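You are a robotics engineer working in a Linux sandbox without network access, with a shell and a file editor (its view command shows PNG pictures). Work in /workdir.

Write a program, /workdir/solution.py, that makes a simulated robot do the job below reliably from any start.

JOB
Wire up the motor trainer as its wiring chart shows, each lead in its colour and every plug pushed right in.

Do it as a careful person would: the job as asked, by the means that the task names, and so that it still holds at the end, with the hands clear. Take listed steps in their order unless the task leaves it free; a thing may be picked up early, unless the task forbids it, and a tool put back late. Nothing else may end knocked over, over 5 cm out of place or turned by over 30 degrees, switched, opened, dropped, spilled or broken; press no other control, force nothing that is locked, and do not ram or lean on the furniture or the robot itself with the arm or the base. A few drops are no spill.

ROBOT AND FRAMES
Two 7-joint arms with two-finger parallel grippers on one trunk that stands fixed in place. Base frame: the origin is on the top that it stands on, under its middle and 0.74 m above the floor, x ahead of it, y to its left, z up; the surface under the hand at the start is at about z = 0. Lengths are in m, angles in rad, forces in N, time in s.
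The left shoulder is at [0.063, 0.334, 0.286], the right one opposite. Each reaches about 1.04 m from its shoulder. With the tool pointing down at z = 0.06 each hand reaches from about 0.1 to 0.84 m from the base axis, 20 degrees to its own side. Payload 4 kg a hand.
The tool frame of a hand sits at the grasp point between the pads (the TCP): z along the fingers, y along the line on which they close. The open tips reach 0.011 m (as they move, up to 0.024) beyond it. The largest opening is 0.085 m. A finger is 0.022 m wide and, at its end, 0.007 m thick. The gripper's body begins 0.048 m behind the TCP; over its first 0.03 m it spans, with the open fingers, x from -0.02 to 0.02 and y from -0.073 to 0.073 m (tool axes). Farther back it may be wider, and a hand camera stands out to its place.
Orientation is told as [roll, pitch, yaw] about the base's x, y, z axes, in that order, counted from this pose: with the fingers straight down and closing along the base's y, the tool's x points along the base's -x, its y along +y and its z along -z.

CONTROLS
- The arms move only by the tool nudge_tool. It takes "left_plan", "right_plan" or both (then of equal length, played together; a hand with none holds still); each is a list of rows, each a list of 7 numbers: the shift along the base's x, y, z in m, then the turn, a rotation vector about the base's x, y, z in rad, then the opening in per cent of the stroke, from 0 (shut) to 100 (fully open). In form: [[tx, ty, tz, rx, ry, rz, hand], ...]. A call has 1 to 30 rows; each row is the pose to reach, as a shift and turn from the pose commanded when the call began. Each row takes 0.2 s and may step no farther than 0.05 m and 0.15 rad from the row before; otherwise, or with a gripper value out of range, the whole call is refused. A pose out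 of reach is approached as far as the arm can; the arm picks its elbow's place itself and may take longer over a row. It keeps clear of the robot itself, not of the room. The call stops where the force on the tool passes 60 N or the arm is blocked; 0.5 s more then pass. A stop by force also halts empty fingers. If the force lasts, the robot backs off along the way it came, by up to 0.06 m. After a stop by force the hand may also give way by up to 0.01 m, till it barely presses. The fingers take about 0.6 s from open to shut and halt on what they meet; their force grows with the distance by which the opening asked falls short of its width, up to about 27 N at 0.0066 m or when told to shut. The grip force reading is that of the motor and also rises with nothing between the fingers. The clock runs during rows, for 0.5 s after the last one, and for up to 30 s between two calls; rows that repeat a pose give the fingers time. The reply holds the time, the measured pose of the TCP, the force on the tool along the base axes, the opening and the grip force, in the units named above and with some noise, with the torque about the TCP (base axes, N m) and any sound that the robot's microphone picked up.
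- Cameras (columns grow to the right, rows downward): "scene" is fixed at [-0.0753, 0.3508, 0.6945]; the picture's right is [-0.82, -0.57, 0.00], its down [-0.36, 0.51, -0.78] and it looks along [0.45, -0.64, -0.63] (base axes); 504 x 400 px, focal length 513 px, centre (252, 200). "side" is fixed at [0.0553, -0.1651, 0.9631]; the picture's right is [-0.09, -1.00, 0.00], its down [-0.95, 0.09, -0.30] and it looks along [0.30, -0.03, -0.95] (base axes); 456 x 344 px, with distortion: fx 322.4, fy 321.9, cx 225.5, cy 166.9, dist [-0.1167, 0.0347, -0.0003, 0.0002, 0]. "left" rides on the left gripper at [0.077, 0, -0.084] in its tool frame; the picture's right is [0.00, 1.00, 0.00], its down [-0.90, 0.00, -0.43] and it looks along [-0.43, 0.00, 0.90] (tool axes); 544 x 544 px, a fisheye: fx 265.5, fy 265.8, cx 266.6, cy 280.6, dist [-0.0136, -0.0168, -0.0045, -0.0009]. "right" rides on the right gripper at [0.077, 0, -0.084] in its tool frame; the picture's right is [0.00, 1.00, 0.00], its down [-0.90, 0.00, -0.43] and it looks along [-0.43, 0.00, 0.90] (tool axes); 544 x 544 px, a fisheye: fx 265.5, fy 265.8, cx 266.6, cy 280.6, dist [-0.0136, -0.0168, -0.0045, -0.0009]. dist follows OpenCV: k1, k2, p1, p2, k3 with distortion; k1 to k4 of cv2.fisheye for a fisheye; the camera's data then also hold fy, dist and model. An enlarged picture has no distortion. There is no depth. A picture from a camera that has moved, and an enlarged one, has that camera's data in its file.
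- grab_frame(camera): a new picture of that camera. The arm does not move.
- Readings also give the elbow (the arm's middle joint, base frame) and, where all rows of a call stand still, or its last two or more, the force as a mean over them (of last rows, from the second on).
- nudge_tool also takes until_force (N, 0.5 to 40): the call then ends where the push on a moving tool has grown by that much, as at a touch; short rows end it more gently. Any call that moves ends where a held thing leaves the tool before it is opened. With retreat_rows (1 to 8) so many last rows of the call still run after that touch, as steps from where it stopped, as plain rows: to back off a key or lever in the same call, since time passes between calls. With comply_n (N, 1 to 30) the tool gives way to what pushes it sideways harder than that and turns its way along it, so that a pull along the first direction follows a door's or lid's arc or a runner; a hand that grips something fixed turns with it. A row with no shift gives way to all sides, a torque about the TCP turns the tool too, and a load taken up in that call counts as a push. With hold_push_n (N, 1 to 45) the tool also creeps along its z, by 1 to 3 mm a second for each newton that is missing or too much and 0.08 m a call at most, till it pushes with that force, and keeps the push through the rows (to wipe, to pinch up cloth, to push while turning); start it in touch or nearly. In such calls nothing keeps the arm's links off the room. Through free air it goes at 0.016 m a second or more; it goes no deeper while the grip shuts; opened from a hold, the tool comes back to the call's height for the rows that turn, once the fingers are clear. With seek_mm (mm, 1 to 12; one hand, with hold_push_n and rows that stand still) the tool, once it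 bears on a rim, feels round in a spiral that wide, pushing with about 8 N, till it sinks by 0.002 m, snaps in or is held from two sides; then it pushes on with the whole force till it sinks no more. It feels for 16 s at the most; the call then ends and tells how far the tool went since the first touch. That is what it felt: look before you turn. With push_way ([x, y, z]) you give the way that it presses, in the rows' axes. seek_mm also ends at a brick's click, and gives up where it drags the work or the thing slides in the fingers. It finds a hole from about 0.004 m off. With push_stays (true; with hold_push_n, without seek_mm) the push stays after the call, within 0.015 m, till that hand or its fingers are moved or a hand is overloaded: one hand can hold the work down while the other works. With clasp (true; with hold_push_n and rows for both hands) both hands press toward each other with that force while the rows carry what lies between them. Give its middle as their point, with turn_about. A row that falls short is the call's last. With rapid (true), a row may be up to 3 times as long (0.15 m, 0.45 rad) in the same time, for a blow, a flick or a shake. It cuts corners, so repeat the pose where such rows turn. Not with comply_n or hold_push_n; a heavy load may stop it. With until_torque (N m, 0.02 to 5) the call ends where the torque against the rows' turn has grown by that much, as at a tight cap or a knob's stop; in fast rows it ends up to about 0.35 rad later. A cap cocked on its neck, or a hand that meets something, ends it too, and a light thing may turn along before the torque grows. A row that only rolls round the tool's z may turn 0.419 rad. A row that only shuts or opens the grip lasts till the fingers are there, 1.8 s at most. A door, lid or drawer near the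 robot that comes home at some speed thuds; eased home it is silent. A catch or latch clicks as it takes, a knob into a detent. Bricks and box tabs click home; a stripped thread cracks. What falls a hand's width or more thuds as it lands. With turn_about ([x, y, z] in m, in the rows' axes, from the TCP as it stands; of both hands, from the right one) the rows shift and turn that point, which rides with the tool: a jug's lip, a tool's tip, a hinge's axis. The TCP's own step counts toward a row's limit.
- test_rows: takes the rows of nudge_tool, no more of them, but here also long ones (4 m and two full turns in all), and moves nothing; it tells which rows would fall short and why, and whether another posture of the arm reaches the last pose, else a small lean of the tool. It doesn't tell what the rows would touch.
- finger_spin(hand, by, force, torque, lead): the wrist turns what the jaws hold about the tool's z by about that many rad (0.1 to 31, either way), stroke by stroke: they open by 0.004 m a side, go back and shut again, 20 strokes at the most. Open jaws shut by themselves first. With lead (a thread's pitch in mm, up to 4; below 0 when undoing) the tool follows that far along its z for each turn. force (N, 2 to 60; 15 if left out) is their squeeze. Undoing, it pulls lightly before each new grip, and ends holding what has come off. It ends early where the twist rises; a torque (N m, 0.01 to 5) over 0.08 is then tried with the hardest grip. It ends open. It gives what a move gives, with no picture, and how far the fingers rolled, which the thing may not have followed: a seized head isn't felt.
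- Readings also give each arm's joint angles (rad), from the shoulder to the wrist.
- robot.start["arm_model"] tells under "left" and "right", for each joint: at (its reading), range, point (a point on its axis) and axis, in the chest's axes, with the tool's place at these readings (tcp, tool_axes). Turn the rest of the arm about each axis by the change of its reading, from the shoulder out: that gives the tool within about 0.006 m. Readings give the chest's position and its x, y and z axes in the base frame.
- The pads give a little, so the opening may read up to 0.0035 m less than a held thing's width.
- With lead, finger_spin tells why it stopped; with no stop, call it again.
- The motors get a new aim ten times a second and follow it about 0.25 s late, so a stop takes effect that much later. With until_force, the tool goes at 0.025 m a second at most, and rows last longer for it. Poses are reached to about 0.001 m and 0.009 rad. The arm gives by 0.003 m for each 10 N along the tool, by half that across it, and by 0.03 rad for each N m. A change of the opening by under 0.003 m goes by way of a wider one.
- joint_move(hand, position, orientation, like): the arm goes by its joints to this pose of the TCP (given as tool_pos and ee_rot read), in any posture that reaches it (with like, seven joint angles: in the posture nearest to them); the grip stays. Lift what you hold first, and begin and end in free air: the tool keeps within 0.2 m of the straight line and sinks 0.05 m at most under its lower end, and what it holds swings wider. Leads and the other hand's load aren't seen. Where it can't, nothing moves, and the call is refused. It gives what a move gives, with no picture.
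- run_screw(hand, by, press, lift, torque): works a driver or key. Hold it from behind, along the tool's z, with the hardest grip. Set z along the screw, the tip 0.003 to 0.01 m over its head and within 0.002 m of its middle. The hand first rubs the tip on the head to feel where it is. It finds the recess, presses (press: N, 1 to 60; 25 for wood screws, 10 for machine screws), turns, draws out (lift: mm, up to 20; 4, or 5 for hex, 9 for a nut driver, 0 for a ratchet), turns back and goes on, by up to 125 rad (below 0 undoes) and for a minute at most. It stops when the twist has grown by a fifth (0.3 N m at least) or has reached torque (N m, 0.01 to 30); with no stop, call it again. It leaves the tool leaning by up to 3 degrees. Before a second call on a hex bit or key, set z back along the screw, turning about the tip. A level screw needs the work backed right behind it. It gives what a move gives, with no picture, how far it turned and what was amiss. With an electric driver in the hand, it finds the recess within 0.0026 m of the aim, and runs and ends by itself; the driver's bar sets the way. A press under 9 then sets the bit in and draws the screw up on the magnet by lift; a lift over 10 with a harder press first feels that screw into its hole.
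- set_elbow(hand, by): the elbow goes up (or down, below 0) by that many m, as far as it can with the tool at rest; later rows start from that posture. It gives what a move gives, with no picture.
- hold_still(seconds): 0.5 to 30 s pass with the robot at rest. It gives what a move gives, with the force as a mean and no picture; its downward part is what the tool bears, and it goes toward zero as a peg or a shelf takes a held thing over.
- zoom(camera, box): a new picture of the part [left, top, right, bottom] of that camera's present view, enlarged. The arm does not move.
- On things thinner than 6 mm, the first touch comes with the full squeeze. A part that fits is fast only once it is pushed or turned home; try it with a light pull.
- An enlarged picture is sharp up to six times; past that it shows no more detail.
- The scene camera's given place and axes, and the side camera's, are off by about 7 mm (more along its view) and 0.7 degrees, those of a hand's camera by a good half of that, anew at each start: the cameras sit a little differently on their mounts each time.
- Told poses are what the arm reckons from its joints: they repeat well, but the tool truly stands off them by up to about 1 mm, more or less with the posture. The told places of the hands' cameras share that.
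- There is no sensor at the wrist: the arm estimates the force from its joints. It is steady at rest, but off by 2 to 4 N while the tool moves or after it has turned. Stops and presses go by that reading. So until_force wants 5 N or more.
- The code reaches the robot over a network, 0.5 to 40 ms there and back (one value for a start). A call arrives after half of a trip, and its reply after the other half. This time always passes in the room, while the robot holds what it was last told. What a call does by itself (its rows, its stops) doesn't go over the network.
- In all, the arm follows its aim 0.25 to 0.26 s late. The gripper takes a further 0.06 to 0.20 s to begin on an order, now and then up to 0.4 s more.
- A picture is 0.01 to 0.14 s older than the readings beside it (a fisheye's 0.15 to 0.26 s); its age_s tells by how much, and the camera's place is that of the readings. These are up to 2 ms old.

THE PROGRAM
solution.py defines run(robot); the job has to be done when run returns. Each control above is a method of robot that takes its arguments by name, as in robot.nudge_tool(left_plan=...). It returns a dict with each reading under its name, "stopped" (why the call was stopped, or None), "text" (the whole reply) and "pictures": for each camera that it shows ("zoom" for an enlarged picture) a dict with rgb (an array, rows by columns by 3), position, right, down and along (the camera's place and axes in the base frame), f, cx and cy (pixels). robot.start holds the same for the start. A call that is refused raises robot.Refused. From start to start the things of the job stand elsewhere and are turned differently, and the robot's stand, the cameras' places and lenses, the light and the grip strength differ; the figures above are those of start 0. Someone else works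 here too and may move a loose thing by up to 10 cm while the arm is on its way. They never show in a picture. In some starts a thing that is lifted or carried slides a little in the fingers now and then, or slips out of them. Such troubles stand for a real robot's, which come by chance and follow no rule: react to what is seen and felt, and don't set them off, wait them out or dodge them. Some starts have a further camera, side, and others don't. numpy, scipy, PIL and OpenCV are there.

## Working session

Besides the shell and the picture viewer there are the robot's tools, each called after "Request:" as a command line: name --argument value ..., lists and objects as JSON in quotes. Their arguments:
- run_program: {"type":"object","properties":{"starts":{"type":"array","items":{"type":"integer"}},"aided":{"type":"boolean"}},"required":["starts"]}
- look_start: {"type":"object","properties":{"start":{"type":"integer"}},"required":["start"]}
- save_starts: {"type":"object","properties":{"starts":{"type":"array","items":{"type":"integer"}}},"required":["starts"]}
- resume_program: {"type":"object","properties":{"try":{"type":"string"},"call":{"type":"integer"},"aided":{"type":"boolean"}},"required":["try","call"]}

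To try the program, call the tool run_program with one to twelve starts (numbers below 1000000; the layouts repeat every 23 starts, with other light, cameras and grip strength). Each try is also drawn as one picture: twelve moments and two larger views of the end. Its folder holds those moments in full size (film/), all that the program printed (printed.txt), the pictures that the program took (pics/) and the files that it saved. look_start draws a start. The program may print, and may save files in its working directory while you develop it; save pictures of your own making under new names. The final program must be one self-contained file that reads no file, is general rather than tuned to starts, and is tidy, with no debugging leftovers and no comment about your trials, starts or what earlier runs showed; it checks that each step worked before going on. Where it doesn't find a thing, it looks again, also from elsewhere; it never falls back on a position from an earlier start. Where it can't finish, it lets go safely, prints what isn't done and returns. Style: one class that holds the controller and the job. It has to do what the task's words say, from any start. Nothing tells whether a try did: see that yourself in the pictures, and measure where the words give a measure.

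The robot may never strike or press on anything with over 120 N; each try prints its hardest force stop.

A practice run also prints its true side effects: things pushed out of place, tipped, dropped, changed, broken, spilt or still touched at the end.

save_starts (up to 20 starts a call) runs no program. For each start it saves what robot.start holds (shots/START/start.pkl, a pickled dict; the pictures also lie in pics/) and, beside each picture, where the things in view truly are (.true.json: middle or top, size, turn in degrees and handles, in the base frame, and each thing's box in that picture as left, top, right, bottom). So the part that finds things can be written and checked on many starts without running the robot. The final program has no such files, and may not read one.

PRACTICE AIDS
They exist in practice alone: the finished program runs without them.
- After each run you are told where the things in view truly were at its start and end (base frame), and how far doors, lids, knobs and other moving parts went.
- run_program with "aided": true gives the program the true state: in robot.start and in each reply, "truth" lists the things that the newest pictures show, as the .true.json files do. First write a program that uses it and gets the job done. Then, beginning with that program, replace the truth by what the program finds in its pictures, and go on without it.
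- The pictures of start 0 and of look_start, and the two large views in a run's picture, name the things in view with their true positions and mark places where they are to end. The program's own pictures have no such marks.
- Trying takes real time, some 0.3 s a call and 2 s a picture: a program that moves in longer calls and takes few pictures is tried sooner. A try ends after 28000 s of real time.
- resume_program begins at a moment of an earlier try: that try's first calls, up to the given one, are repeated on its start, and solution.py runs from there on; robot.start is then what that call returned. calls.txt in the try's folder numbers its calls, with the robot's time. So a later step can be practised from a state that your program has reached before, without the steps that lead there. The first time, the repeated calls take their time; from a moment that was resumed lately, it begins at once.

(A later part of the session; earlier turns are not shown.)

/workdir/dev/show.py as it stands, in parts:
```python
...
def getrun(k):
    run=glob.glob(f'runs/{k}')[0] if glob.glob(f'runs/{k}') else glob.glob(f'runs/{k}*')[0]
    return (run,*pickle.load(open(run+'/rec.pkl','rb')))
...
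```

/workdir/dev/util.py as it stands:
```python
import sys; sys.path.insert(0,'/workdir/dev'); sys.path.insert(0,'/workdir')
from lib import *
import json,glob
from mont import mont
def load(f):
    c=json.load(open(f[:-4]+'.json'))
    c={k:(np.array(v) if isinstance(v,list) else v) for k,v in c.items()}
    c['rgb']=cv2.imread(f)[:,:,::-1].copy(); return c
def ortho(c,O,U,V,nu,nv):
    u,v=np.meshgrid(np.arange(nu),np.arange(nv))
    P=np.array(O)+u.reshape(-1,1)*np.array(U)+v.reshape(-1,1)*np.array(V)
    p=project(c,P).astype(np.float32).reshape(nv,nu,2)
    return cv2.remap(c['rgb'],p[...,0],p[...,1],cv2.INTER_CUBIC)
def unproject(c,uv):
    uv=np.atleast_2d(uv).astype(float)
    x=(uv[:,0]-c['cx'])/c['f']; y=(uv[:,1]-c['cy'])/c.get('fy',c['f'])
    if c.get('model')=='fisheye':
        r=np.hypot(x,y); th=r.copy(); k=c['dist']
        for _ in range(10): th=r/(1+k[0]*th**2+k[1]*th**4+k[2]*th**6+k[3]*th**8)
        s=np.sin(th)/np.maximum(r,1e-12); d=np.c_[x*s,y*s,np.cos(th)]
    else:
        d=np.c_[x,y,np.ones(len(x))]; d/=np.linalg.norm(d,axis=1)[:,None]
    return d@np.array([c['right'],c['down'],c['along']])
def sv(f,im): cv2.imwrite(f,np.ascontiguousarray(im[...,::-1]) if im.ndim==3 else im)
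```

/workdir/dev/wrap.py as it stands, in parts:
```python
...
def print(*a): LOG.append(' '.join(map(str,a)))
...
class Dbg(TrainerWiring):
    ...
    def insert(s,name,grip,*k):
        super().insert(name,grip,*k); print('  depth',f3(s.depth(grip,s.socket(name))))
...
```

```bash
cd /workdir; ls; ls tries 2>/dev/null | tail -12; cat dev/brief.py | head -40; cat dev/show.py | head -40; cat dev/calls.sh
```

```text
__pycache__
dev
mont.py
pics
runs
shots
solution.py
start0
v
"""brief.py RUN [first move] [count]: one line for each move"""
import sys,re,glob
L=open(glob.glob('/workdir/runs/'+sys.argv[1])[0]+'/log.txt').read().split('\n'); out=[]; n=0
for l in L:
    m=re.match(r'   #(\d+)',l)
    if m: n=int(m.group(1))
    if l.startswith('MOVE') and '->' in l:
        m=re.match(r'MOVE (\w{3})\w* \[(.*?)\] yaw (\S+) -> (\S+)',l); out.append(f"#{n} {m[1]}({m[2].replace('.0','').replace(' ','')}) y{m[3]}>{m[4]}")
    elif not out: continue
    elif l.startswith('  fit2'): out[-1]+=f" @{n} z{eval(re.search(r'(\[.*?\])',l)[1])[2]:.0f} s{l.split()[3]}"
    elif l.startswith('  WAY'):
        w=eval(re.search(r'\(.*\)',l).group(0)); out[-1]+=f" {w[0][0]} p{w[1]*1000:.0f} l{w[2]} {'F' if w[3] else ''}{'' if w[4] is None else 'as%.1f'%w[4]} L{l.split('landing ')[1].replace('.0','').replace(' ','')}"
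    elif l.startswith('  exit'): out[-1]+=' X'+l[7:].replace('.0','').replace(' ','')
    elif l.startswith('setback'): out[-1]+=' !'+l[13:].replace('fingers ','')[:26]
    elif 'snapped' in l: out[-1]+=' ok'
    elif 'passed its limit' in l: out[-1]+=f' FORCE#{n}'
    elif 'heard: pop' in l or 'heard: thud' in l: out[-1]+=f' sound#{n}'
a=int(sys.argv[2]) if len(sys.argv)>2 else 0; b=int(sys.argv[3]) if len(sys.argv)>3 else 99
print('\n'.join(out[a:a+b]))
"""show.py RUN n1 n2 ... : montage of recorded views (by call number) with fits drawn"""
from util import *
import main as M
def fat(v):
    v=dict(v); v['rgb']=cv2.imdecode(v['rgb'],1).astype(np.float32); v['hidden']=cv2.imdecode(v['hidden'],0); v['tone']=np.log(v['rgb']+6)-v['base']; return v
def draw(v,fits=(),gain=None):
    g=gain or 160/np.percentile(v['rgb'],70)
    im=np.clip(v['rgb']*g,0,255).astype(np.uint8).copy(); im[v['hidden']>0,1]//=2
    for c,f in fits:
        p,n,m=M.plug_outline({**v},c,f)
        for u in M.project(v,c+p@f.T): cv2.circle(im,tuple(np.round(u*16).astype(int)),12,(0,255,0),-1,shift=4)
    return im[...,::-1]
def getrun(k):
    run=glob.glob(f'runs/{k}')[0] if glob.glob(f'runs/{k}') else glob.glob(f'runs/{k}*')[0]
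    return (run,*pickle.load(open(run+'/rec.pkl','rb')))
def ctl(run,r=None):
    st=int(run.split('start')[1]); S=pickle.load(open(f'shots/{st if os.path.exists(f"shots/{st}") else st%23}/start.pkl','rb'))
    class R: start=S; Refused=Exception
    w=M.TrainerWiring(R); w.wiring={'12V':'red','V+':'red','0V':'black','GND':'black','B':'blue','M1':'blue','A':'yellow','M2':'yellow'}
    if r: 
        w.hand=r['hand']; w.reading=r['reading']; w.trainer=r['trainer']; w.seated=r['seated']; w.wall=r['wall']; w.bench=r['bench']; w.mount_error=r['mount_error']; w.opening=dict.fromkeys(M.HANDS,0.02)
    return w
import os
if __name__=='__main__':
    run,rec,log=getrun(sys.argv[1])
    ims=[];lab=[]
    for n in map(int,sys.argv[2:]):
        for r in [r for r in rec if r['n']==n]:
            if r['kind']=='fit': ims.append(draw(fat(r['views'][-1]),[r['out'][1:3]])); lab.append(f"{n} fit{len(r['views'])}")
            if r['kind']=='find' and len(r['views'])>1:
                for v in r['views']: ims.append(draw(fat(v),[p[1:3] for p in r['out']])); lab.append(f"{n} find")
            if r['kind']=='clutter': ims.append(cv2.resize((r['clutter']*60+(r['clutter']>0)*15).astype(np.uint8)[...,None].repeat(3,2),(544,544),interpolation=0)); lab.append(f'{n} clutter')
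    mont(ims,'v/a.png',3 if len(ims)>4 else 2,1,lab)
#!/bin/bash
# calls.sh RUN first last
awk -v a=$2 -v b=$3 '{ if (match($0,/^   #[0-9]+/)) n=substr($0,5,RLENGTH-4)+0; if (n>=a && n<=b && $0 !~ /zoom/) print }' /workdir/runs/$1/log.txt | sed -E "s/\('q'.*\)//; s/'stops so far[^']*',? ?//; s/\{'until_force': ([0-9]+)\}/u\1/; s/stopped in row [0-9]+ \([a-z]+ hand\): the force on the tool/STOP/; s/ nudge//" | cut -c1-150
```

```bash
cd /workdir; python3 dev/brief.py 039_start850062 4 14; echo; python3 dev/brief.py 039_start355424 4 14; ls runs | tail -10
```

```text
#143 red(-127,23) y8>V+ @149 z6 s1.00 l p-4 l0.0  L[0,0] X[0,0] ok
#167 red(-85,107) y8>12V @173 z7 s1.00 l p-4 l0.0  L[-0,-5] X[-8,-8] ok
#201 bla(-52,110) y8>GND @207 z7 s0.91 l p-4 l0.0  L[0,0] X[0,0] ok
#225 bla(-37,182) y23>0V @231 z11 s0.85 l p-13 l-0.3  L[-0,5] X[0,0] !black plug isn't seen as i
#264 bla(-55,129) y0>0V @270 z9 s0.87 l p-4 l0.0  L[10,-0] X[0,0] !black plug isn't seen as i
#302 bla(-34,132) y8>0V @308 z6 s0.88 l p-13 l-0.15  L[0,0] X[0,0] !black plug has slid too fa
#336 bla(-31,131) y8>0V @342 z8 s0.79 l p-10 l-0.3  L[0,0] X[0,0] !black plug isn't seen as i
#385 bla(-32,129) y8>0V @393 z6 s0.83 r p-13 l-0.15  L[0,0] X[0,0] !black plug has slid too fa
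#436 bla(-14,128) y0>0V @442 z10 s0.83 r p-19 l0.0 as1.0 L[0,0] !black plug had to be set a
#455 bla(-14,134) y0>0V @461 z7 s0.84 r p-31 l0.0 as1.0 L[0,0] !black plug had to be set a
#474 bla(-14,147) y15>0V @480 z6 s0.88 r p-31 l0.0 as1.0 L[-0,-5] !black plug had to be set a
#511 bla(-17,141) y8>0V @519 z6 s0.92 l p-39 l0.0 as1.0 L[0,-5] !black plug had to be set a
#535 bla(-10,150) y8>0V @541 z8 s0.84 l p-39 l0.0 as1.0 L[-38,-0] sound#548 !plug was held back on its 
#588 bla(-8,152) y15>0V @594 z8 s0.71 l p-31 l0.0 as1.0 L[0,-10] !black plug had to be set a

#143 red(-127,23) y8>V+ @149 z7 s1.00 l p-4 l0.0  L[0,0] X[0,0] ok
#167 red(-85,107) y8>12V @173 z8 s1.00 l p-4 l0.0  L[-0,-5] X[0,-12] ok
#201 bla(-41,108) y8>GND @207 z8 s0.98 l p-4 l0.0  L[0,0] X[0,0] ok
#225 bla(-37,182) y23>0V @231 z11 s0.84 l p-13 l-0.3  L[0,5] X[0,0] !black plug isn't seen as i
037_start221541
038_start850062
039_start221541
039_start317014
039_start339301
039_start355424
039_start414396
039_start603916
039_start62082
039_start850062
```

```bash
cd /workdir; dev/calls.sh 039_start355424 225 300 | cut -c1-170 | head -90; python3 dev/show.py 039_start850062 226 227 228 229 230 231 245 246 247 248 249 250
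```

```text
  found black 1.05 [-37.0, 182.0] 
MOVE black [-37.0, 182.0] yaw 23 -> 0V hind 0.42 cost 5.69 ('left', -0.031, 0.0, False, 1.0) 0.3s
   #226 joint l t=353.7 [0.4324, 0.0875, 0.1646] [0.002, 0.002, 0.0] F [0.0, 0.8, 1.1] w 0.02   
   #227 l t=354.6 [0.433, 0.0872, 0.1647] [0.004, 0.0, 0.0] F [-0.1, 0.9, 0.9] w 0.02   
   #229 joint l t=358.9 [0.3775, 0.1183, 0.142] [0.0, -0.002, -0.599] F [0.3, -0.5, 0.5] w 0.02   
   #230 l t=359.8 [0.3776, 0.1182, 0.1419] [-0.002, -0.002, -0.597] F [0.3, -0.4, 0.6] w 0.02   
  fit1 black score 1.00 [-44.0, 174.6, 7.3] 
  fit2 black score 0.84 [-43.9, 174.7, 11.3] 
  WAY 2.98 ('left', -0.013, -0.3, False, None) landing [0.0, 5.0]
   #232 joint l t=366.2 [0.3033, 0.0577, 0.1402] [0.005, -0.298, 0.426] F [0.4, 1.1, -0.2] w 0.02   
   #233 l t=367.8 [0.3184, 0.0704, 0.0751] [0.0, -0.302, 0.429] F [0.2, 1.0, -0.1] w 0.0   
   #234 l t=369.7 [0.3278, 0.0757, 0.0431] [0.002, -0.302, 0.428] F [-0.2, -0.2, -0.4] w 0.0 u6  
   #235 l t=370.4 [0.33, 0.071, 0.0427] [0.002, -0.302, 0.428] F [-0.2, 0.1, 0.0] w 0.0 u7  
   #236 l t=371.5 [0.3286, 0.0722, 0.0422] [0.005, -0.302, 0.427] F [-2.3, 1.8, 0.4] w 0.0192   
   #237 l t=372.4 [0.3306, 0.072, 0.0361] [0.002, -0.3, 0.426] F [-4.7, 1.8, 2.8] w 0.0192 u6  
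   #238 l t=373.5 [0.3316, 0.0719, 0.0356] [0.001, -0.298, 0.428] F [-3.9, 1.3, 1.1] w 0.014   
   #239 l t=374.4 [0.3339, 0.0725, 0.031] [0.002, -0.3, 0.429] F [-0.6, 1.2, 2.0] w 0.014 u6  
   #240 l t=375.5 [0.334, 0.0725, 0.0306] [0.0, -0.302, 0.431] F [1.4, 0.7, 2.7] w 0.0116   
  exit [0.0, 0.0]
   #241 l t=380.9 [0.3363, 0.0254, 0.0565] [0.002, -0.252, 0.006] F [-0.1, 0.1, -0.3] w 0.0112 u18  
   #242 l t=382.0 [0.3363, 0.0255, 0.0564] [0.002, -0.252, 0.006] F [-0.2, 0.2, 0.0] w 0.0112   
  held black score 0.49 
  lineup hole [-0.0, 0.8, 0.6] grip [-12.1, -0.0, 23.9] -> [-10.9, 0.3, 27.6] turn [-0.1, 3.1, -0.4]
   #244 l t=383.3 [0.3431, 0.0255, 0.0595] [0.002, -0.304, -0.003] F [-0.2, -1.1, -1.2] w 0.0112   
   #245 l t=385.6 [0.3547, 0.0259, 0.0592] [0.004, -0.297, -0.01] F [-1.9, -0.4, 2.4] w 0.01 u16  ["STOP changed by as much as was asked; the commande
   #246 l t=387.3 [0.3684, 0.0257, 0.0624] [0.002, -0.298, -0.004] F [-4.7, 2.5, 8.1] w 0.0 u24  
   #247 l t=389.3 [0.3478, 0.0258, 0.0611] [0.0, -0.304, -0.002] F [-0.3, 1.1, 1.2] w 0.0   ['stopped in row 8 (left hand): the held thing left the to
   #248 l t=390.6 [0.3365, 0.0252, 0.0583] [0.002, -0.305, -0.002] F [1.4, 0.8, 0.4] w 0.0   
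  held black score 0.00 
setback: the black plug isn't seen as it should lie between the fingers
   #250 l t=392.3 [0.3358, 0.026, 0.0583] [0.002, -0.305, -0.002] F [1.2, 0.4, 0.0] w 0.02   
   #251 l t=393.4 [0.3105, 0.0259, 0.1397] [0.0, -0.305, -0.004] F [2.1, 0.7, -0.4] w 0.02   
   #252 joint l t=396.0 [0.4328, -0.0018, 0.1647] [0.0, 0.005, 0.0] F [0.6, 0.9, 0.4] w 0.02   
   #253 l t=396.9 [0.4326, -0.0017, 0.1649] [0.0, 0.004, 0.0] F [0.8, 1.1, 0.5] w 0.02   
  socket 12V score 0.95 [0.4, 0.3, 0.5] 
  socket 0V score 0.97 [-3.1, 0.4, -0.3] 
  socket V+ score 0.97 [0.6, 0.4, 0.1] 
  socket GND score 0.96 [0.6, 0.5, 0.1] 
   #258 joint l t=399.0 [0.4226, -0.0821, 0.1641] [-0.002, 0.0, 0.0] F [1.5, 0.6, 0.3] w 0.02   
   #259 l t=399.9 [0.4228, -0.0816, 0.1649] [-0.004, 0.0, 0.0] F [1.3, 0.1, 0.3] w 0.02   
  socket 0V score 0.86 [-3.0, 0.4, 0.0] 
   #261 joint l t=401.7 [0.4332, -0.1663, 0.1645] [-0.002, 0.003, 0.0] F [1.1, 2.5, -0.3] w 0.02   
   #262 l t=402.6 [0.4332, -0.1663, 0.1644] [-0.004, 0.002, 0.0] F [1.1, 2.4, -0.1] w 0.02   
  socket A score 0.88 [0.6, 0.5, 0.4] 
  socket B score 0.95 [0.7, 0.6, 0.1] 
  socket M1 score 0.70 [0.7, 0.2, 0.1] 
  socket M2 score 0.92 [0.6, 0.4, 0.1] 
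the black plug in 0V gets another push
   #267 joint l t=406.3 [0.3706, 0.0259, 0.1405] [-0.005, 0.002, 0.002] F [1.2, 0.3, 0.8] w 0.02   
   #268 l t=407.6 [0.3696, 0.0254, 0.0778] [-0.001, 0.002, 0.002] F [0.5, 0.0, -1.0] w 0.02   
   #269 l t=409.1 [0.3696, 0.0254, 0.053] [-0.001, 0.004, 0.002] F [0.5, 1.3, 1.7] w 0.02 u6  
   #270 l t=410.4 [0.3696, 0.0255, 0.0532] [-0.001, 0.004, 0.002] F [0.4, 1.4, 2.4] w 0.0132   
   #271 l t=412.1 [0.3733, 0.0257, 0.0532] [0.005, 0.025, -0.005] F [-19.8, 1.5, 5.4] w 0.0128 u24  ['heard: snap']
   #272 l t=413.4 [0.3729, 0.0257, 0.0527] [-0.002, 0.007, 0.002] F [-3.4, -0.2, 0.1] w 0.0128   
   #273 l t=414.5 [0.3738, 0.0254, 0.0527] [-0.002, -0.002, 0.002] F [-0.9, -0.6, -0.2] w 0.0196   
   #274 l t=415.6 [0.3746, 0.0255, 0.1404] [-0.004, -0.003, 0.002] F [-1.2, -1.0, -0.8] w 0.0196   
   #275 joint l t=417.0 [0.4329, -0.0011, 0.1643] [-0.002, 0.0, 0.002] F [-1.0, -0.1, -0.6] w 0.0196   
   #276 l t=417.9 [0.4327, -0.0012, 0.1647] [-0.002, -0.002, 0.002] F [-0.9, -0.1, -0.5] w 0.0196   
  socket 12V score 0.81 [0.8, 0.5, 0.4] 
  socket 0V score 0.98 [0.7, 0.3, 0.1] 
  socket V+ score 0.97 [0.7, 0.4, 0.2] 
  socket GND score 0.94 [0.8, 0.5, 0.1] 
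   #281 joint l t=420.6 [0.4329, -0.1676, 0.1651] [0.0, 0.001, 0.0] F [-0.8, 0.1, -0.7] w 0.0196   
   #282 l t=421.5 [0.4331, -0.1672, 0.1656] [-0.002, 0.001, 0.0] F [-0.6, 0.0, -0.8] w 0.0196   
  socket A score 0.85 [0.7, 0.4, 0.5] 
  socket B score 0.95 [0.8, 0.6, 0.1] 
  socket M1 score 0.73 [0.8, -0.1, 0.2] 
  socket M2 score 0.92 [0.7, 0.1, 0.2] 
   #287 joint l t=424.4 [0.4325, -0.1677, 0.2999] [0.0, -0.007, 0.018] F [-1.0, -0.5, -2.4] w 0.0196   
   #288 joint l t=427.7 [0.5041, 0.2852, 0.7379] [-0.684, -0.928, 0.698] F [1.7, -0.9, -1.0] w 0.0196   
all eight plugs are in
```

View /workdir/v/a.png

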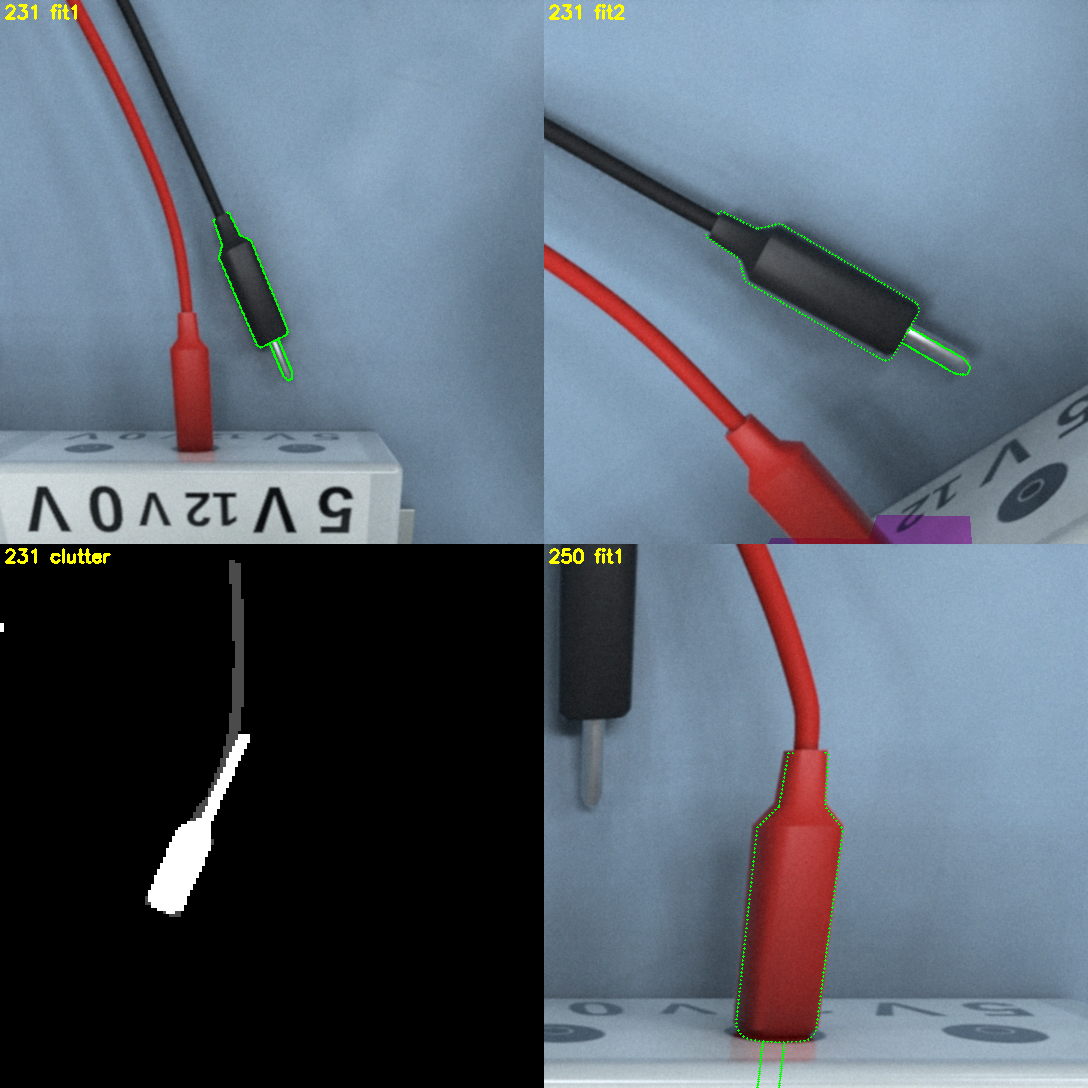

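```bash
cd /workdir; dev/calls.sh 039_start850062 225 440 | grep -v "joint\|  socket" | cut -c1-150 | head -150
```

```text
  found black 1.04 [-37.0, 182.0] 
MOVE black [-37.0, 182.0] yaw 23 -> 0V hind 0.42 cost 5.69 ('left', -0.031, 0.0, False, 1.0) 0.2s
   #227 l t=358.8 [0.4309, 0.0872, 0.1649] [0.0, -0.002, 0.005] F [1.8, 2.1, -0.7] w 0.0199   
   #230 l t=364.2 [0.3767, 0.1188, 0.1404] [0.002, -0.004, -0.592] F [1.3, 3.2, -1.8] w 0.0199   
  fit1 black score 1.00 [-44.0, 174.3, 5.5] 
  fit2 black score 0.85 [-43.7, 174.6, 10.8] 
  WAY 3.03 ('left', -0.013, -0.3, False, None) landing [-0.0, 5.0]
   #233 l t=371.8 [0.3193, 0.0708, 0.0753] [0.002, -0.297, 0.428] F [0.0, 2.1, -1.7] w 0.0   
   #234 l t=373.7 [0.3288, 0.0754, 0.0428] [0.002, -0.297, 0.428] F [-0.2, -1.3, 1.0] w 0.0 u6  
   #235 l t=374.6 [0.3303, 0.0703, 0.0431] [0.002, -0.297, 0.428] F [-0.2, 1.0, -1.6] w 0.0 u7  
   #236 l t=375.9 [0.3289, 0.0717, 0.0426] [0.005, -0.297, 0.426] F [-1.8, 2.3, -0.9] w 0.0196   
   #237 l t=376.9 [0.3318, 0.0728, 0.0359] [0.004, -0.297, 0.428] F [-4.5, 3.2, 4.1] w 0.0192 u6  
   #238 l t=378.0 [0.3326, 0.0716, 0.0353] [0.0, -0.299, 0.429] F [-2.0, 1.9, 1.6] w 0.0137   
   #239 l t=378.9 [0.334, 0.0724, 0.0311] [-0.002, -0.299, 0.431] F [-0.8, 1.8, 1.8] w 0.0137 u6  
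   #240 l t=380.2 [0.3343, 0.0723, 0.0306] [-0.002, -0.299, 0.431] F [0.1, 1.5, 0.4] w 0.0123   
  exit [0.0, 0.0]
   #241 l t=385.7 [0.3367, 0.0256, 0.0567] [0.0, -0.239, 0.007] F [0.4, 1.2, 0.5] w 0.0123 u18  
   #242 l t=386.9 [0.3367, 0.0256, 0.0567] [0.0, -0.239, 0.007] F [-0.1, 1.3, 0.9] w 0.0123   
  held black score 0.35 
setback: the black plug isn't seen as it should lie between the fingers
   #244 l t=388.6 [0.2956, 0.0258, 0.0568] [0.0, -0.241, 0.007] F [2.8, 1.2, -0.4] w 0.0123   
   #245 l t=390.6 [0.296, 0.0258, 0.0312] [0.0, -0.239, 0.007] F [-2.5, -0.4, 1.8] w 0.0123 u6  ["STOP changed by as much as was asked; the commanded 
   #246 l t=391.9 [0.296, 0.0256, 0.0313] [0.0, -0.239, 0.007] F [-2.5, 0.4, 1.8] w 0.0199   
   #247 l t=393.2 [0.2686, 0.0254, 0.1408] [-0.002, -0.241, 0.007] F [-3.7, 1.2, 0.8] w 0.0199   
   #249 l t=396.7 [0.4316, -0.0019, 0.1648] [0.0, -0.001, 0.004] F [-1.4, 0.1, 1.3] w 0.0199   
   #255 l t=400.8 [0.4327, -0.1668, 0.1654] [0.0, 0.0, 0.007] F [-2.6, -0.2, 1.6] w 0.0199   
   #261 l t=404.2 [0.3218, -0.095, 0.2353] [-0.002, 0.0, 0.0] F [-2.4, -1.1, 0.9] w 0.0199   
  found black 1.21 [-55.0, 129.0] 
MOVE black [-55.0, 129.0] yaw 0 -> 0V hind 0.32 cost 0.06 ('left', -0.004, 0.0, False, None) 0.1s
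   #266 l t=407.8 [0.4165, 0.0347, 0.165] [-0.002, 0.0, 0.0] F [-1.7, 0.1, -0.4] w 0.0199   
   #269 l t=411.7 [0.406, 0.1215, 0.142] [-0.002, 0.0, 0.0] F [-4.1, -2.1, -0.9] w 0.0199   
  fit1 black score 1.00 [-59.8, 126.1, 6.5] 
  fit2 black score 0.87 [-59.7, 126.2, 9.4] 
  WAY 0.12 ('left', -0.004, 0.0, False, None) landing [10.0, -0.0]
   #272 l t=415.9 [0.3417, 0.032, 0.0729] [0.0, 0.0, 0.054] F [-4.0, -2.3, 1.1] w 0.0199   
   #273 l t=418.2 [0.3418, 0.0317, 0.028] [0.0, 0.0, 0.054] F [0.9, 0.8, -1.3] w 0.0199 u6  
   #274 l t=419.1 [0.3322, 0.0311, 0.0278] [0.0, 0.0, 0.054] F [-0.9, -0.3, 0.8] w 0.0199 u7  
   #275 l t=419.9 [0.3321, 0.0311, 0.0332] [0.0, 0.0, 0.054] F [-0.5, 1.1, -1.5] w 0.0199 u6  
   #276 l t=421.0 [0.3321, 0.0311, 0.0331] [0.0, 0.0, 0.063] F [0.0, 0.9, -1.5] w 0.0141   
   #277 l t=421.7 [0.3319, 0.0309, 0.0282] [0.0, 0.0, 0.063] F [0.7, 0.3, 2.3] w 0.0141 u6  
   #278 l t=423.0 [0.3319, 0.0309, 0.0281] [0.0, 0.0, 0.063] F [0.4, 0.3, 2.1] w 0.0123   
  exit [0.0, 0.0]
   #279 l t=427.2 [0.3474, 0.0259, 0.0538] [0.002, -0.18, 0.009] F [1.6, -0.6, 0.0] w 0.012 u18  
   #280 l t=428.4 [0.3473, 0.0255, 0.0541] [0.002, -0.178, 0.008] F [1.6, -0.5, -0.7] w 0.012   
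  held black score 0.18 
setback: the black plug isn't seen as it should lie between the fingers
   #282 l t=430.3 [0.2958, 0.0256, 0.0536] [0.002, -0.179, 0.007] F [0.4, 1.3, -1.9] w 0.012   
   #283 l t=432.1 [0.2962, 0.025, 0.0295] [0.0, -0.182, 0.002] F [2.2, 0.0, 4.9] w 0.012 u6  
   #284 l t=433.2 [0.2959, 0.0253, 0.0283] [0.002, -0.182, 0.002] F [1.4, 0.0, 3.0] w 0.0199   
   #285 l t=434.7 [0.2756, 0.0252, 0.1406] [0.0, -0.182, 0.002] F [2.0, 0.0, 0.7] w 0.0199   
   #287 l t=437.8 [0.4315, -0.0018, 0.1655] [-0.002, 0.0, 0.003] F [-1.4, -0.5, 1.1] w 0.0199   
   #293 l t=442.0 [0.4322, -0.1667, 0.1657] [-0.002, 0.0, 0.003] F [1.4, 1.6, 0.4] w 0.0199   
   #299 l t=445.4 [0.3219, -0.0949, 0.2353] [-0.002, 0.0, 0.003] F [0.6, -1.2, 1.2] w 0.0199   
  found black 1.14 [-34.0, 132.0] 
MOVE black [-34.0, 132.0] yaw 8 -> 0V hind 0.32 cost 1.55 ('left', -0.013, -0.3, False, None) 0.1s
   #304 l t=449.0 [0.4319, 0.0375, 0.1647] [-0.002, 0.0, 0.003] F [-0.6, -1.3, 1.8] w 0.0199   
   #307 l t=452.5 [0.4271, 0.1248, 0.1378] [-0.002, 0.002, 0.003] F [2.4, -1.2, 2.3] w 0.0199   
  fit1 black score 1.00 [-35.7, 129.9, 2.8] 
  fit2 black score 0.88 [-35.6, 130.0, 6.5] 
  WAY 1.07 ('left', -0.013, -0.15, False, None) landing [0.0, 0.0]
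   #310 l t=457.9 [0.3362, 0.0332, 0.0727] [0.0, -0.153, 0.098] F [0.2, -2.1, 1.5] w 0.0199   
   #311 l t=460.4 [0.3443, 0.0342, 0.0274] [0.0, -0.152, 0.098] F [-0.2, -0.3, 2.9] w 0.0199 u6  
   #312 l t=461.5 [0.3441, 0.0342, 0.0274] [0.0, -0.152, 0.098] F [-0.4, 0.7, 2.5] w 0.012   
  exit [0.0, 0.0]
   #313 l t=466.0 [0.3386, 0.026, 0.0574] [0.0, -0.154, 0.005] F [0.0, 1.8, -0.7] w 0.012 u18  
   #314 l t=467.1 [0.3386, 0.0259, 0.0578] [0.0, -0.154, 0.005] F [-0.1, 2.4, -1.2] w 0.012   
  held black score 0.76 
setback: the black plug has slid too far in the fingers
   #316 l t=468.8 [0.2958, 0.0259, 0.0579] [0.0, -0.154, 0.005] F [0.2, 1.1, -2.4] w 0.012   
   #317 l t=470.6 [0.2958, 0.0246, 0.0286] [0.0, -0.154, 0.005] F [1.0, 0.4, 2.9] w 0.012 u6  
   #318 l t=471.7 [0.2957, 0.0247, 0.0287] [0.0, -0.154, 0.005] F [-0.3, 0.1, 2.5] w 0.0199   
   #319 l t=473.0 [0.2782, 0.0252, 0.1399] [0.0, -0.156, 0.005] F [1.8, 1.0, -1.1] w 0.0199   
   #321 l t=476.0 [0.4319, -0.0023, 0.1652] [0.0, 0.004, 0.005] F [-2.2, -1.1, 0.5] w 0.0199   
   #327 l t=480.1 [0.4321, -0.1668, 0.1651] [0.0, -0.003, 0.007] F [0.3, -2.5, 1.9] w 0.0199   
   #333 l t=483.6 [0.3222, -0.0946, 0.2353] [-0.002, -0.004, 0.007] F [-0.4, 0.0, -1.9] w 0.0199   
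  found black 1.03 [-31.0, 131.0] 
MOVE black [-31.0, 131.0] yaw 8 -> 0V hind 0.32 cost 5.63 ('left', -0.019, -0.15, False, 1.0) 0.2s
   #338 l t=487.3 [0.4316, 0.0365, 0.1647] [-0.002, 0.0, 0.005] F [-1.6, -0.1, 0.4] w 0.0199   
   #341 l t=490.8 [0.4329, 0.1225, 0.1396] [-0.002, 0.0, 0.005] F [0.5, -1.9, 1.0] w 0.0199   
  fit1 black score 1.00 [-34.8, 127.3, 4.6] 
  fit2 black score 0.79 [-35.1, 127.4, 8.3] 
  WAY 1.98 ('left', -0.01, -0.3, False, None) landing [0.0, 0.0]
   #344 l t=497.5 [0.3294, 0.0316, 0.0729] [0.002, -0.3, 0.045] F [-0.9, 0.2, -0.1] w 0.0199   
   #345 l t=500.1 [0.3431, 0.0322, 0.0283] [0.004, -0.3, 0.044] F [0.9, -1.1, 1.5] w 0.0199 u6  
   #346 l t=501.2 [0.3431, 0.0323, 0.0283] [0.004, -0.3, 0.044] F [0.8, -1.1, 1.4] w 0.012   
  exit [0.0, 0.0]
   #347 l t=505.6 [0.3368, 0.026, 0.0577] [0.005, -0.3, 0.005] F [0.1, 1.5, -0.5] w 0.012 u18  
   #348 l t=506.7 [0.3369, 0.0259, 0.0581] [0.003, -0.302, 0.005] F [-0.2, 1.4, -1.0] w 0.012   
  held black score 0.37 
setback: the black plug isn't seen as it should lie between the fingers
   #350 l t=508.5 [0.2959, 0.0258, 0.0579] [0.005, -0.302, 0.003] F [2.0, -0.3, -0.8] w 0.012   
   #351 l t=510.2 [0.2958, 0.025, 0.0298] [0.005, -0.302, 0.005] F [-0.8, 2.1, 2.0] w 0.012 u6  
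   #352 l t=511.5 [0.2957, 0.0251, 0.0292] [0.005, -0.302, 0.003] F [-1.1, 2.2, 1.8] w 0.0199   
   #353 l t=512.8 [0.2613, 0.0248, 0.1403] [0.003, -0.304, 0.003] F [-0.9, -0.3, -0.4] w 0.0199   
   #355 l t=516.8 [0.4321, -0.0015, 0.1647] [0.0, -0.003, 0.007] F [-1.1, 0.2, -0.8] w 0.0199   
   #361 l t=520.9 [0.4323, -0.1668, 0.1656] [0.004, 0.0, 0.002] F [-1.9, 2.4, -1.4] w 0.0199   
   #367 l t=524.2 [0.3222, -0.0946, 0.2355] [-0.002, 0.004, 0.004] F [-2.6, 0.3, 0.0] w 0.0199   
  found black 0.83 [-34.0, 131.0] 
   #372 l t=527.6 [0.3817, 0.0354, 0.2348] [-0.002, 0.004, 0.004] F [-0.6, -1.9, -0.9] w 0.0199   
  found black 0.78 [-34.0, 129.0] 
   #377 l t=532.5 [0.3827, -0.2242, 0.2355] [0.0, -0.002, 0.003] F [0.7, -0.4, -0.7] w 0.0199   
  found black 0.81 [-35.0, 131.0] 
   #382 l t=537.4 [0.2719, -0.0351, 0.2345] [0.0, -0.004, 0.004] F [-1.4, -1.1, -0.6] w 0.0199   
  found black 0.9 [-32.0, 129.0] 
MOVE black [-32.0, 129.0] yaw 8 -> 0V hind 0.35 cost 3.90 ('right', -0.013, -0.3, False, None) 0.2s
   #389 r t=546.2 [0.4328, 0.0342, 0.1646] [0.0, 0.002, 0.002] F [-0.5, 1.2, -0.5] w 0.0196   
   #392 r t=550.4 [0.443, -0.0574, 0.139] [0.0, 0.002, 0.001] F [-0.7, 1.1, 0.1] w 0.0196   
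  fit1 black score 0.99 [-36.4, 127.4, 4.1] 
  fit2 black score 0.83 [-36.6, 127.4, 5.5] 
  WAY 2.65 ('right', -0.013, -0.15, False, None) landing [0.0, 0.0]
   #395 r t=554.8 [0.3359, 0.0306, 0.0723] [-0.002, -0.148, 0.068] F [0.1, 1.0, 0.5] w 0.0196   
   #396 r t=557.3 [0.3423, 0.0308, 0.0278] [-0.002, -0.148, 0.068] F [-0.4, -0.5, -0.4] w 0.0196 u6  
   #397 r t=558.5 [0.3423, 0.0307, 0.0278] [-0.002, -0.148, 0.068] F [-0.5, -0.1, -0.5] w 0.012   
  exit [0.0, 0.0]
   #398 r t=562.8 [0.3377, 0.0243, 0.0576] [-0.001, -0.148, 0.007] F [0.7, 0.6, 0.1] w 0.012 u18  
   #399 r t=564.0 [0.3377, 0.0245, 0.058] [0.0, -0.148, 0.006] F [1.1, 0.9, 0.5] w 0.012   
  held black score 0.56 
setback: the black plug has slid too far in the fingers
   #401 r t=565.6 [0.2951, 0.024, 0.0576] [0.0, -0.148, 0.007] F [1.5, -0.9, -0.3] w 0.012   
   #402 r t=567.4 [0.2962, 0.0253, 0.0299] [0.002, -0.15, 0.005] F [-0.2, 1.0, 3.5] w 0.012 u6  
   #403 r t=568.5 [0.2952, 0.0242, 0.0296] [0.002, -0.15, 0.005] F [-1.2, -0.1, 3.4] w 0.0196   
   #404 r t=569.8 [0.2784, 0.0248, 0.1407] [0.004, -0.15, 0.005] F [-1.2, 0.3, 0.5] w 0.0199   
   #406 r t=572.9 [0.4333, -0.0025, 0.1652] [0.0, 0.002, 0.002] F [-0.9, 0.0, 0.3] w 0.0199   
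   #412 r t=576.5 [0.4333, -0.1679, 0.1652] [-0.002, 0.002, 0.002] F [-0.8, 0.7, 1.0] w 0.0199   
   #418 r t=579.8 [0.3235, -0.0961, 0.2352] [0.002, -0.004, 0.0] F [-1.9, -0.4, 0.5] w 0.0199   
  found black 0.8 [-14.0, 128.0] 
   #423 r t=583.5 [0.383, 0.0343, 0.2353] [0.002, -0.004, 0.0] F [0.3, 0.7, 1.6] w 0.0199   
  found black 0.75 [-14.0, 126.0] 
   #428 r t=589.6 [0.3701, -0.269, 0.2347] [0.0, 0.001, -0.595] F [-1.3, 2.2, 1.3] w 0.0199   
  found black 0.71 [-35.0, 129.0] 
   #433 r t=593.2 [0.2732, -0.0355, 0.2355] [-0.002, 0.0, 0.005] F [-0.1, 0.4, 0.8] w 0.0199   
  found black 0.83 [-14.0, 128.0] 
MOVE black [-14.0, 128.0] yaw 0 -> 0V hind 0.74 cost 6.66 ('right', -0.039, -0.15, False, 1.0) 0.5s
   #438 r t=598.0 [0.4324, 0.0325, 0.1652] [-0.003, -0.004, 0.005] F [-1.0, 0.8, 0.1] w 0.0199   
```

```bash
cd /workdir; cat dev/wrap.py | head -150; python3 - <<'E'
import sys; sys.path.insert(0,'dev')
from show import *
run,rec,log=getrun('039_start850062')
print([(r['n'],r['kind']) for r in rec if 225<=r['n']<=405])
E
```

```text
# ======================= development wrapper (not part of the final program)
import pickle, time, traceback, builtins
LOG=[]
def print(*a): LOG.append(' '.join(map(str,a)))
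class Spy:
    def __init__(s, robot):
        s.r=robot; s.start=robot.start; s.Refused=robot.Refused; s.n=0; s.truth=robot.start.get('truth'); s.log=[]
    def __getattr__(s,name):
        def call(**kw):
            try: r=getattr(s.r,name)(**kw)
            except s.Refused as e:
                print('   REFUSED',name,e); raise
            s.n+=1
            if r.get('truth'): s.truth=r['truth']
            if 't' in r:
                h=kw.get('hand') or ('left' if 'left_plan' in kw else 'right')
                ex=[l[:150] for l in r['text'].split('\n') if not l.startswith(('t:','left_','right_','chest','head pan','left joints','right joints'))]
                op={k:v for k,v in kw.items() if k in('until_force','seek_mm')}
                print(f'   #{s.n} {name[:5]} {h[0]} t={r["t"]}',r[h+'_tool_pos'],r[h+'_ee_rot'],'F',r[h+'_wrist_force'],'w',r[h+'_grip_width'],op or '',('q',r[h+'_joint angles'],np.round(kw['like'],2).tolist()) if name=='joint_move' else '',ex or '')
            else: print(f'   #{s.n} {name}')
            s.log.append((s.n,name,kw,{k:v for k,v in r.items() if k!='pictures'}))
            return r
        return call
def f3(v,k=1000,d=1): return np.round(np.array(v)*k,d).tolist()
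class Dbg(TrainerWiring):
    rec=[]
    def keep(s,kind,**kw):
        def slim(v):
            if isinstance(v,dict) and 'rgb' in v: return {**{k:x for k,x in v.items() if k not in('tone','hidden')},'rgb':cv2.imencode('.png',v['rgb'].astype(np.uint8))[1],'hidden':cv2.imencode('.png',v['hidden'])[1],'base':np.log(v['rgb'][0,0]+6)-v['tone'][0,0]}
            if isinstance(v,(list,tuple)): return [slim(x) for x in v]
            return v
        s.rec.append(dict(kind=kind,n=s.robot.n,hand=s.hand,reading={k:v for k,v in s.reading.items() if k!='pictures'},trainer=dict(s.trainer),seated=set(s.seated),truth=s.robot.truth,wall=s.wall,bench=dict(s.bench),mount_error=dict(s.mount_error),**{k:slim(v) for k,v in kw.items()}))
    def near(s,colour,centre,frame):
        T=[t for t in s.robot.truth or [] if t['name']==colour+' plug']
        if not T: return ''
        c=centre+frame[:,0]*0.002; t=min(T,key=lambda t:np.linalg.norm(t['centre']-c))
        return f"err {f3(frame.T@(c-t['centre']))} yaw {np.degrees(yaw_of(frame)):.1f}/{t['yaw']+90} pitch {-np.degrees(np.arcsin(frame[2,0])):.1f}/{90-t['tilt']} z {t['foot_top_z']}"
    def find_dots(s,view):
        d=super().find_dots(view); s.keep('dots',view={**view,'tone':np.log(view['rgb']+6)}); print('  dots',len(d),s.match_terminals(d)); return d
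    def find_wall(s):
        super().find_wall(); print('wall',round(s.wall,3))
    def calibrate(s,hand,shift):
        print('coarse',f3(s.trainer[hand][0]),yaw_of(s.trainer[hand][1]))
        super().calibrate(hand,shift); print('CAL',s.hand,f3(s.trainer[s.hand][0]),round(yaw_of(s.trainer[s.hand][1]),4),f3(s.mount_error[s.hand]))
    def find_plugs(s,views,*a,**k):
        r=super().find_plugs(views,*a,**k); s.keep('find',views=views,args=a,out=r)
        if len(views)>1:
            for p in r: print('  found',p.colour,round(p.score,2),f3(s.in_trainer(p.centre)[:2],d=0),s.near(*p[:3]))
        return r
    def examine(s,plug):
        s.fits=[]
        try: p,c=super().examine(plug)
        finally:
            for n in (1,2):
                F=[f for f in s.fits if len(f[0])==n and f[2].colour==plug.colour and np.linalg.norm(f[2].centre-plug.centre)<0.03]
                if F:
                    v,a,r=max(F,key=lambda f:f[2].score); s.keep('fit',views=v,args=a,out=r); print(f'  fit{n} {r.colour} score {r.score:.2f}',f3(s.in_trainer(r.centre)),s.near(*r[:3]))
        s.keep('clutter',plug=p,clutter=c); return p,c
    fits=[]
    def fit_plug(s,views,*a,**k):
        r=super().fit_plug(views,*a,**k); s.fits=s.fits[-80:]+[(list(views),a,r)]; return r
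    def measure_grip(s,view,colour,grip,*k):
        s.fits=[]
        try: return super().measure_grip(view,colour,grip,*k)
        finally:
            v,a,r=max(s.fits,key=lambda f:f[2].score); s.keep('fit',views=v,args=a,out=r,held=True); print(f'  held {r.colour} score {r.score:.2f}',s.near(*r[:3]))
    def look_at_socket(s,name):
        s.fits=[]; o=super().look_at_socket(name)
        v,a,r=max(s.fits,key=lambda f:f[2].score); s.keep('fit',views=v,args=a,out=r,socket=name); print(f'  socket {name} score {r.score:.2f}',f3(s.in_trainer(r.centre)-[-PLUG_FRONT,SOCKETS[name],SOCKET_HEIGHT]),s.near(*r[:3])); return o
    def choose_move(s):
        t=time.process_time(); mv=super().choose_move()
        if not mv: print('MOVE none'); return mv
        p,n,w=mv; print('MOVE',p.colour,f3(s.in_trainer(p.centre)[:2],d=0),'yaw %.0f'%np.degrees(yaw_of(p.frame)),'->',n,'hind %.2f'%s.hindrance(p,n),'cost %.2f'%w.cost,w[1:-1],'%.1fs'%(time.process_time()-t)); return p,n,w
    def choose_landing(s,plug,way,c):
        a,b=super().choose_landing(plug,way,c); print('  WAY %.2f'%way.cost,way[1:-1],'landing',f3(plug.frame.T@(a+b),d=0)[:2]); return a,b
    def choose_exit(s,plug,way,c):
        a=super().choose_exit(plug,way,c); print('  exit',f3(plug.frame.T@a,d=0)[:2]); return a
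    def line_up(s,name,grip,*k):
        h,g=super().line_up(name,grip,*k); print('  lineup hole',f3(h-s.socket(name)),'grip',f3(grip[0]),'->',f3(g[0]),'turn',f3(turn_between(grip[1],g[1]),57.3)); return h,g
    def insert(s,name,grip,*k):
        super().insert(name,grip,*k); print('  depth',f3(s.depth(grip,s.socket(name))))
def run(robot):
    spy=Spy(robot); d=Dbg(spy)
    try: d.run()
    finally:
        pickle.dump((d.rec,spy.log),open('rec.pkl','wb')); open('log.txt','w').write('\n'.join(LOG)+'\n')
        builtins.print('\n'.join(l[:110] for l in LOG if l.startswith(('setback','not done','all eight')) or 'another push' in l or 'make room' in l)[-900:], '| seeks',sum('seek_mm' in l for l in LOG),'pops',sum('pop' in l for l in LOG),'refused',sum('REFUSED' in l for l in LOG),'leant',sum('leant' in l or 'blocked' in l for l in LOG))
[(225, 'find'), (228, 'find'), (231, 'fit'), (231, 'fit'), (231, 'clutter'), (243, 'fit'), (250, 'fit'), (251, 'fit'), (252, 'fit'), (253, 'fit'), (256, 'fit'), (257, 'fit'), (258, 'fit'), (259, 'fit'), (264, 'find'), (267, 'find'), (270, 'fit'), (270, 'fit'), (270, 'clutter'), (281, 'fit'), (288, 'fit'), (289, 'fit'), (290, 'fit'), (291, 'fit'), (294, 'fit'), (295, 'fit'), (296, 'fit'), (297, 'fit'), (302, 'find'), (305, 'find'), (308, 'fit'), (308, 'fit'), (308, 'clutter'), (315, 'fit'), (322, 'fit'), (323, 'fit'), (324, 'fit'), (325, 'fit'), (328, 'fit'), (329, 'fit'), (330, 'fit'), (331, 'fit'), (336, 'find'), (339, 'find'), (342, 'fit'), (342, 'fit'), (342, 'clutter'), (349, 'fit'), (356, 'fit'), (357, 'fit'), (358, 'fit'), (359, 'fit'), (362, 'fit'), (363, 'fit'), (364, 'fit'), (365, 'fit'), (370, 'find'), (375, 'find'), (380, 'find'), (385, 'find'), (390, 'find'), (393, 'fit'), (393, 'fit'), (393, 'clutter'), (400, 'fit')]
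```

```bash
cd /workdir; python3 dev/show.py 039_start850062 243 270 281 315 349 400 2>&1 | tail -3
```

```text
(no output)
```

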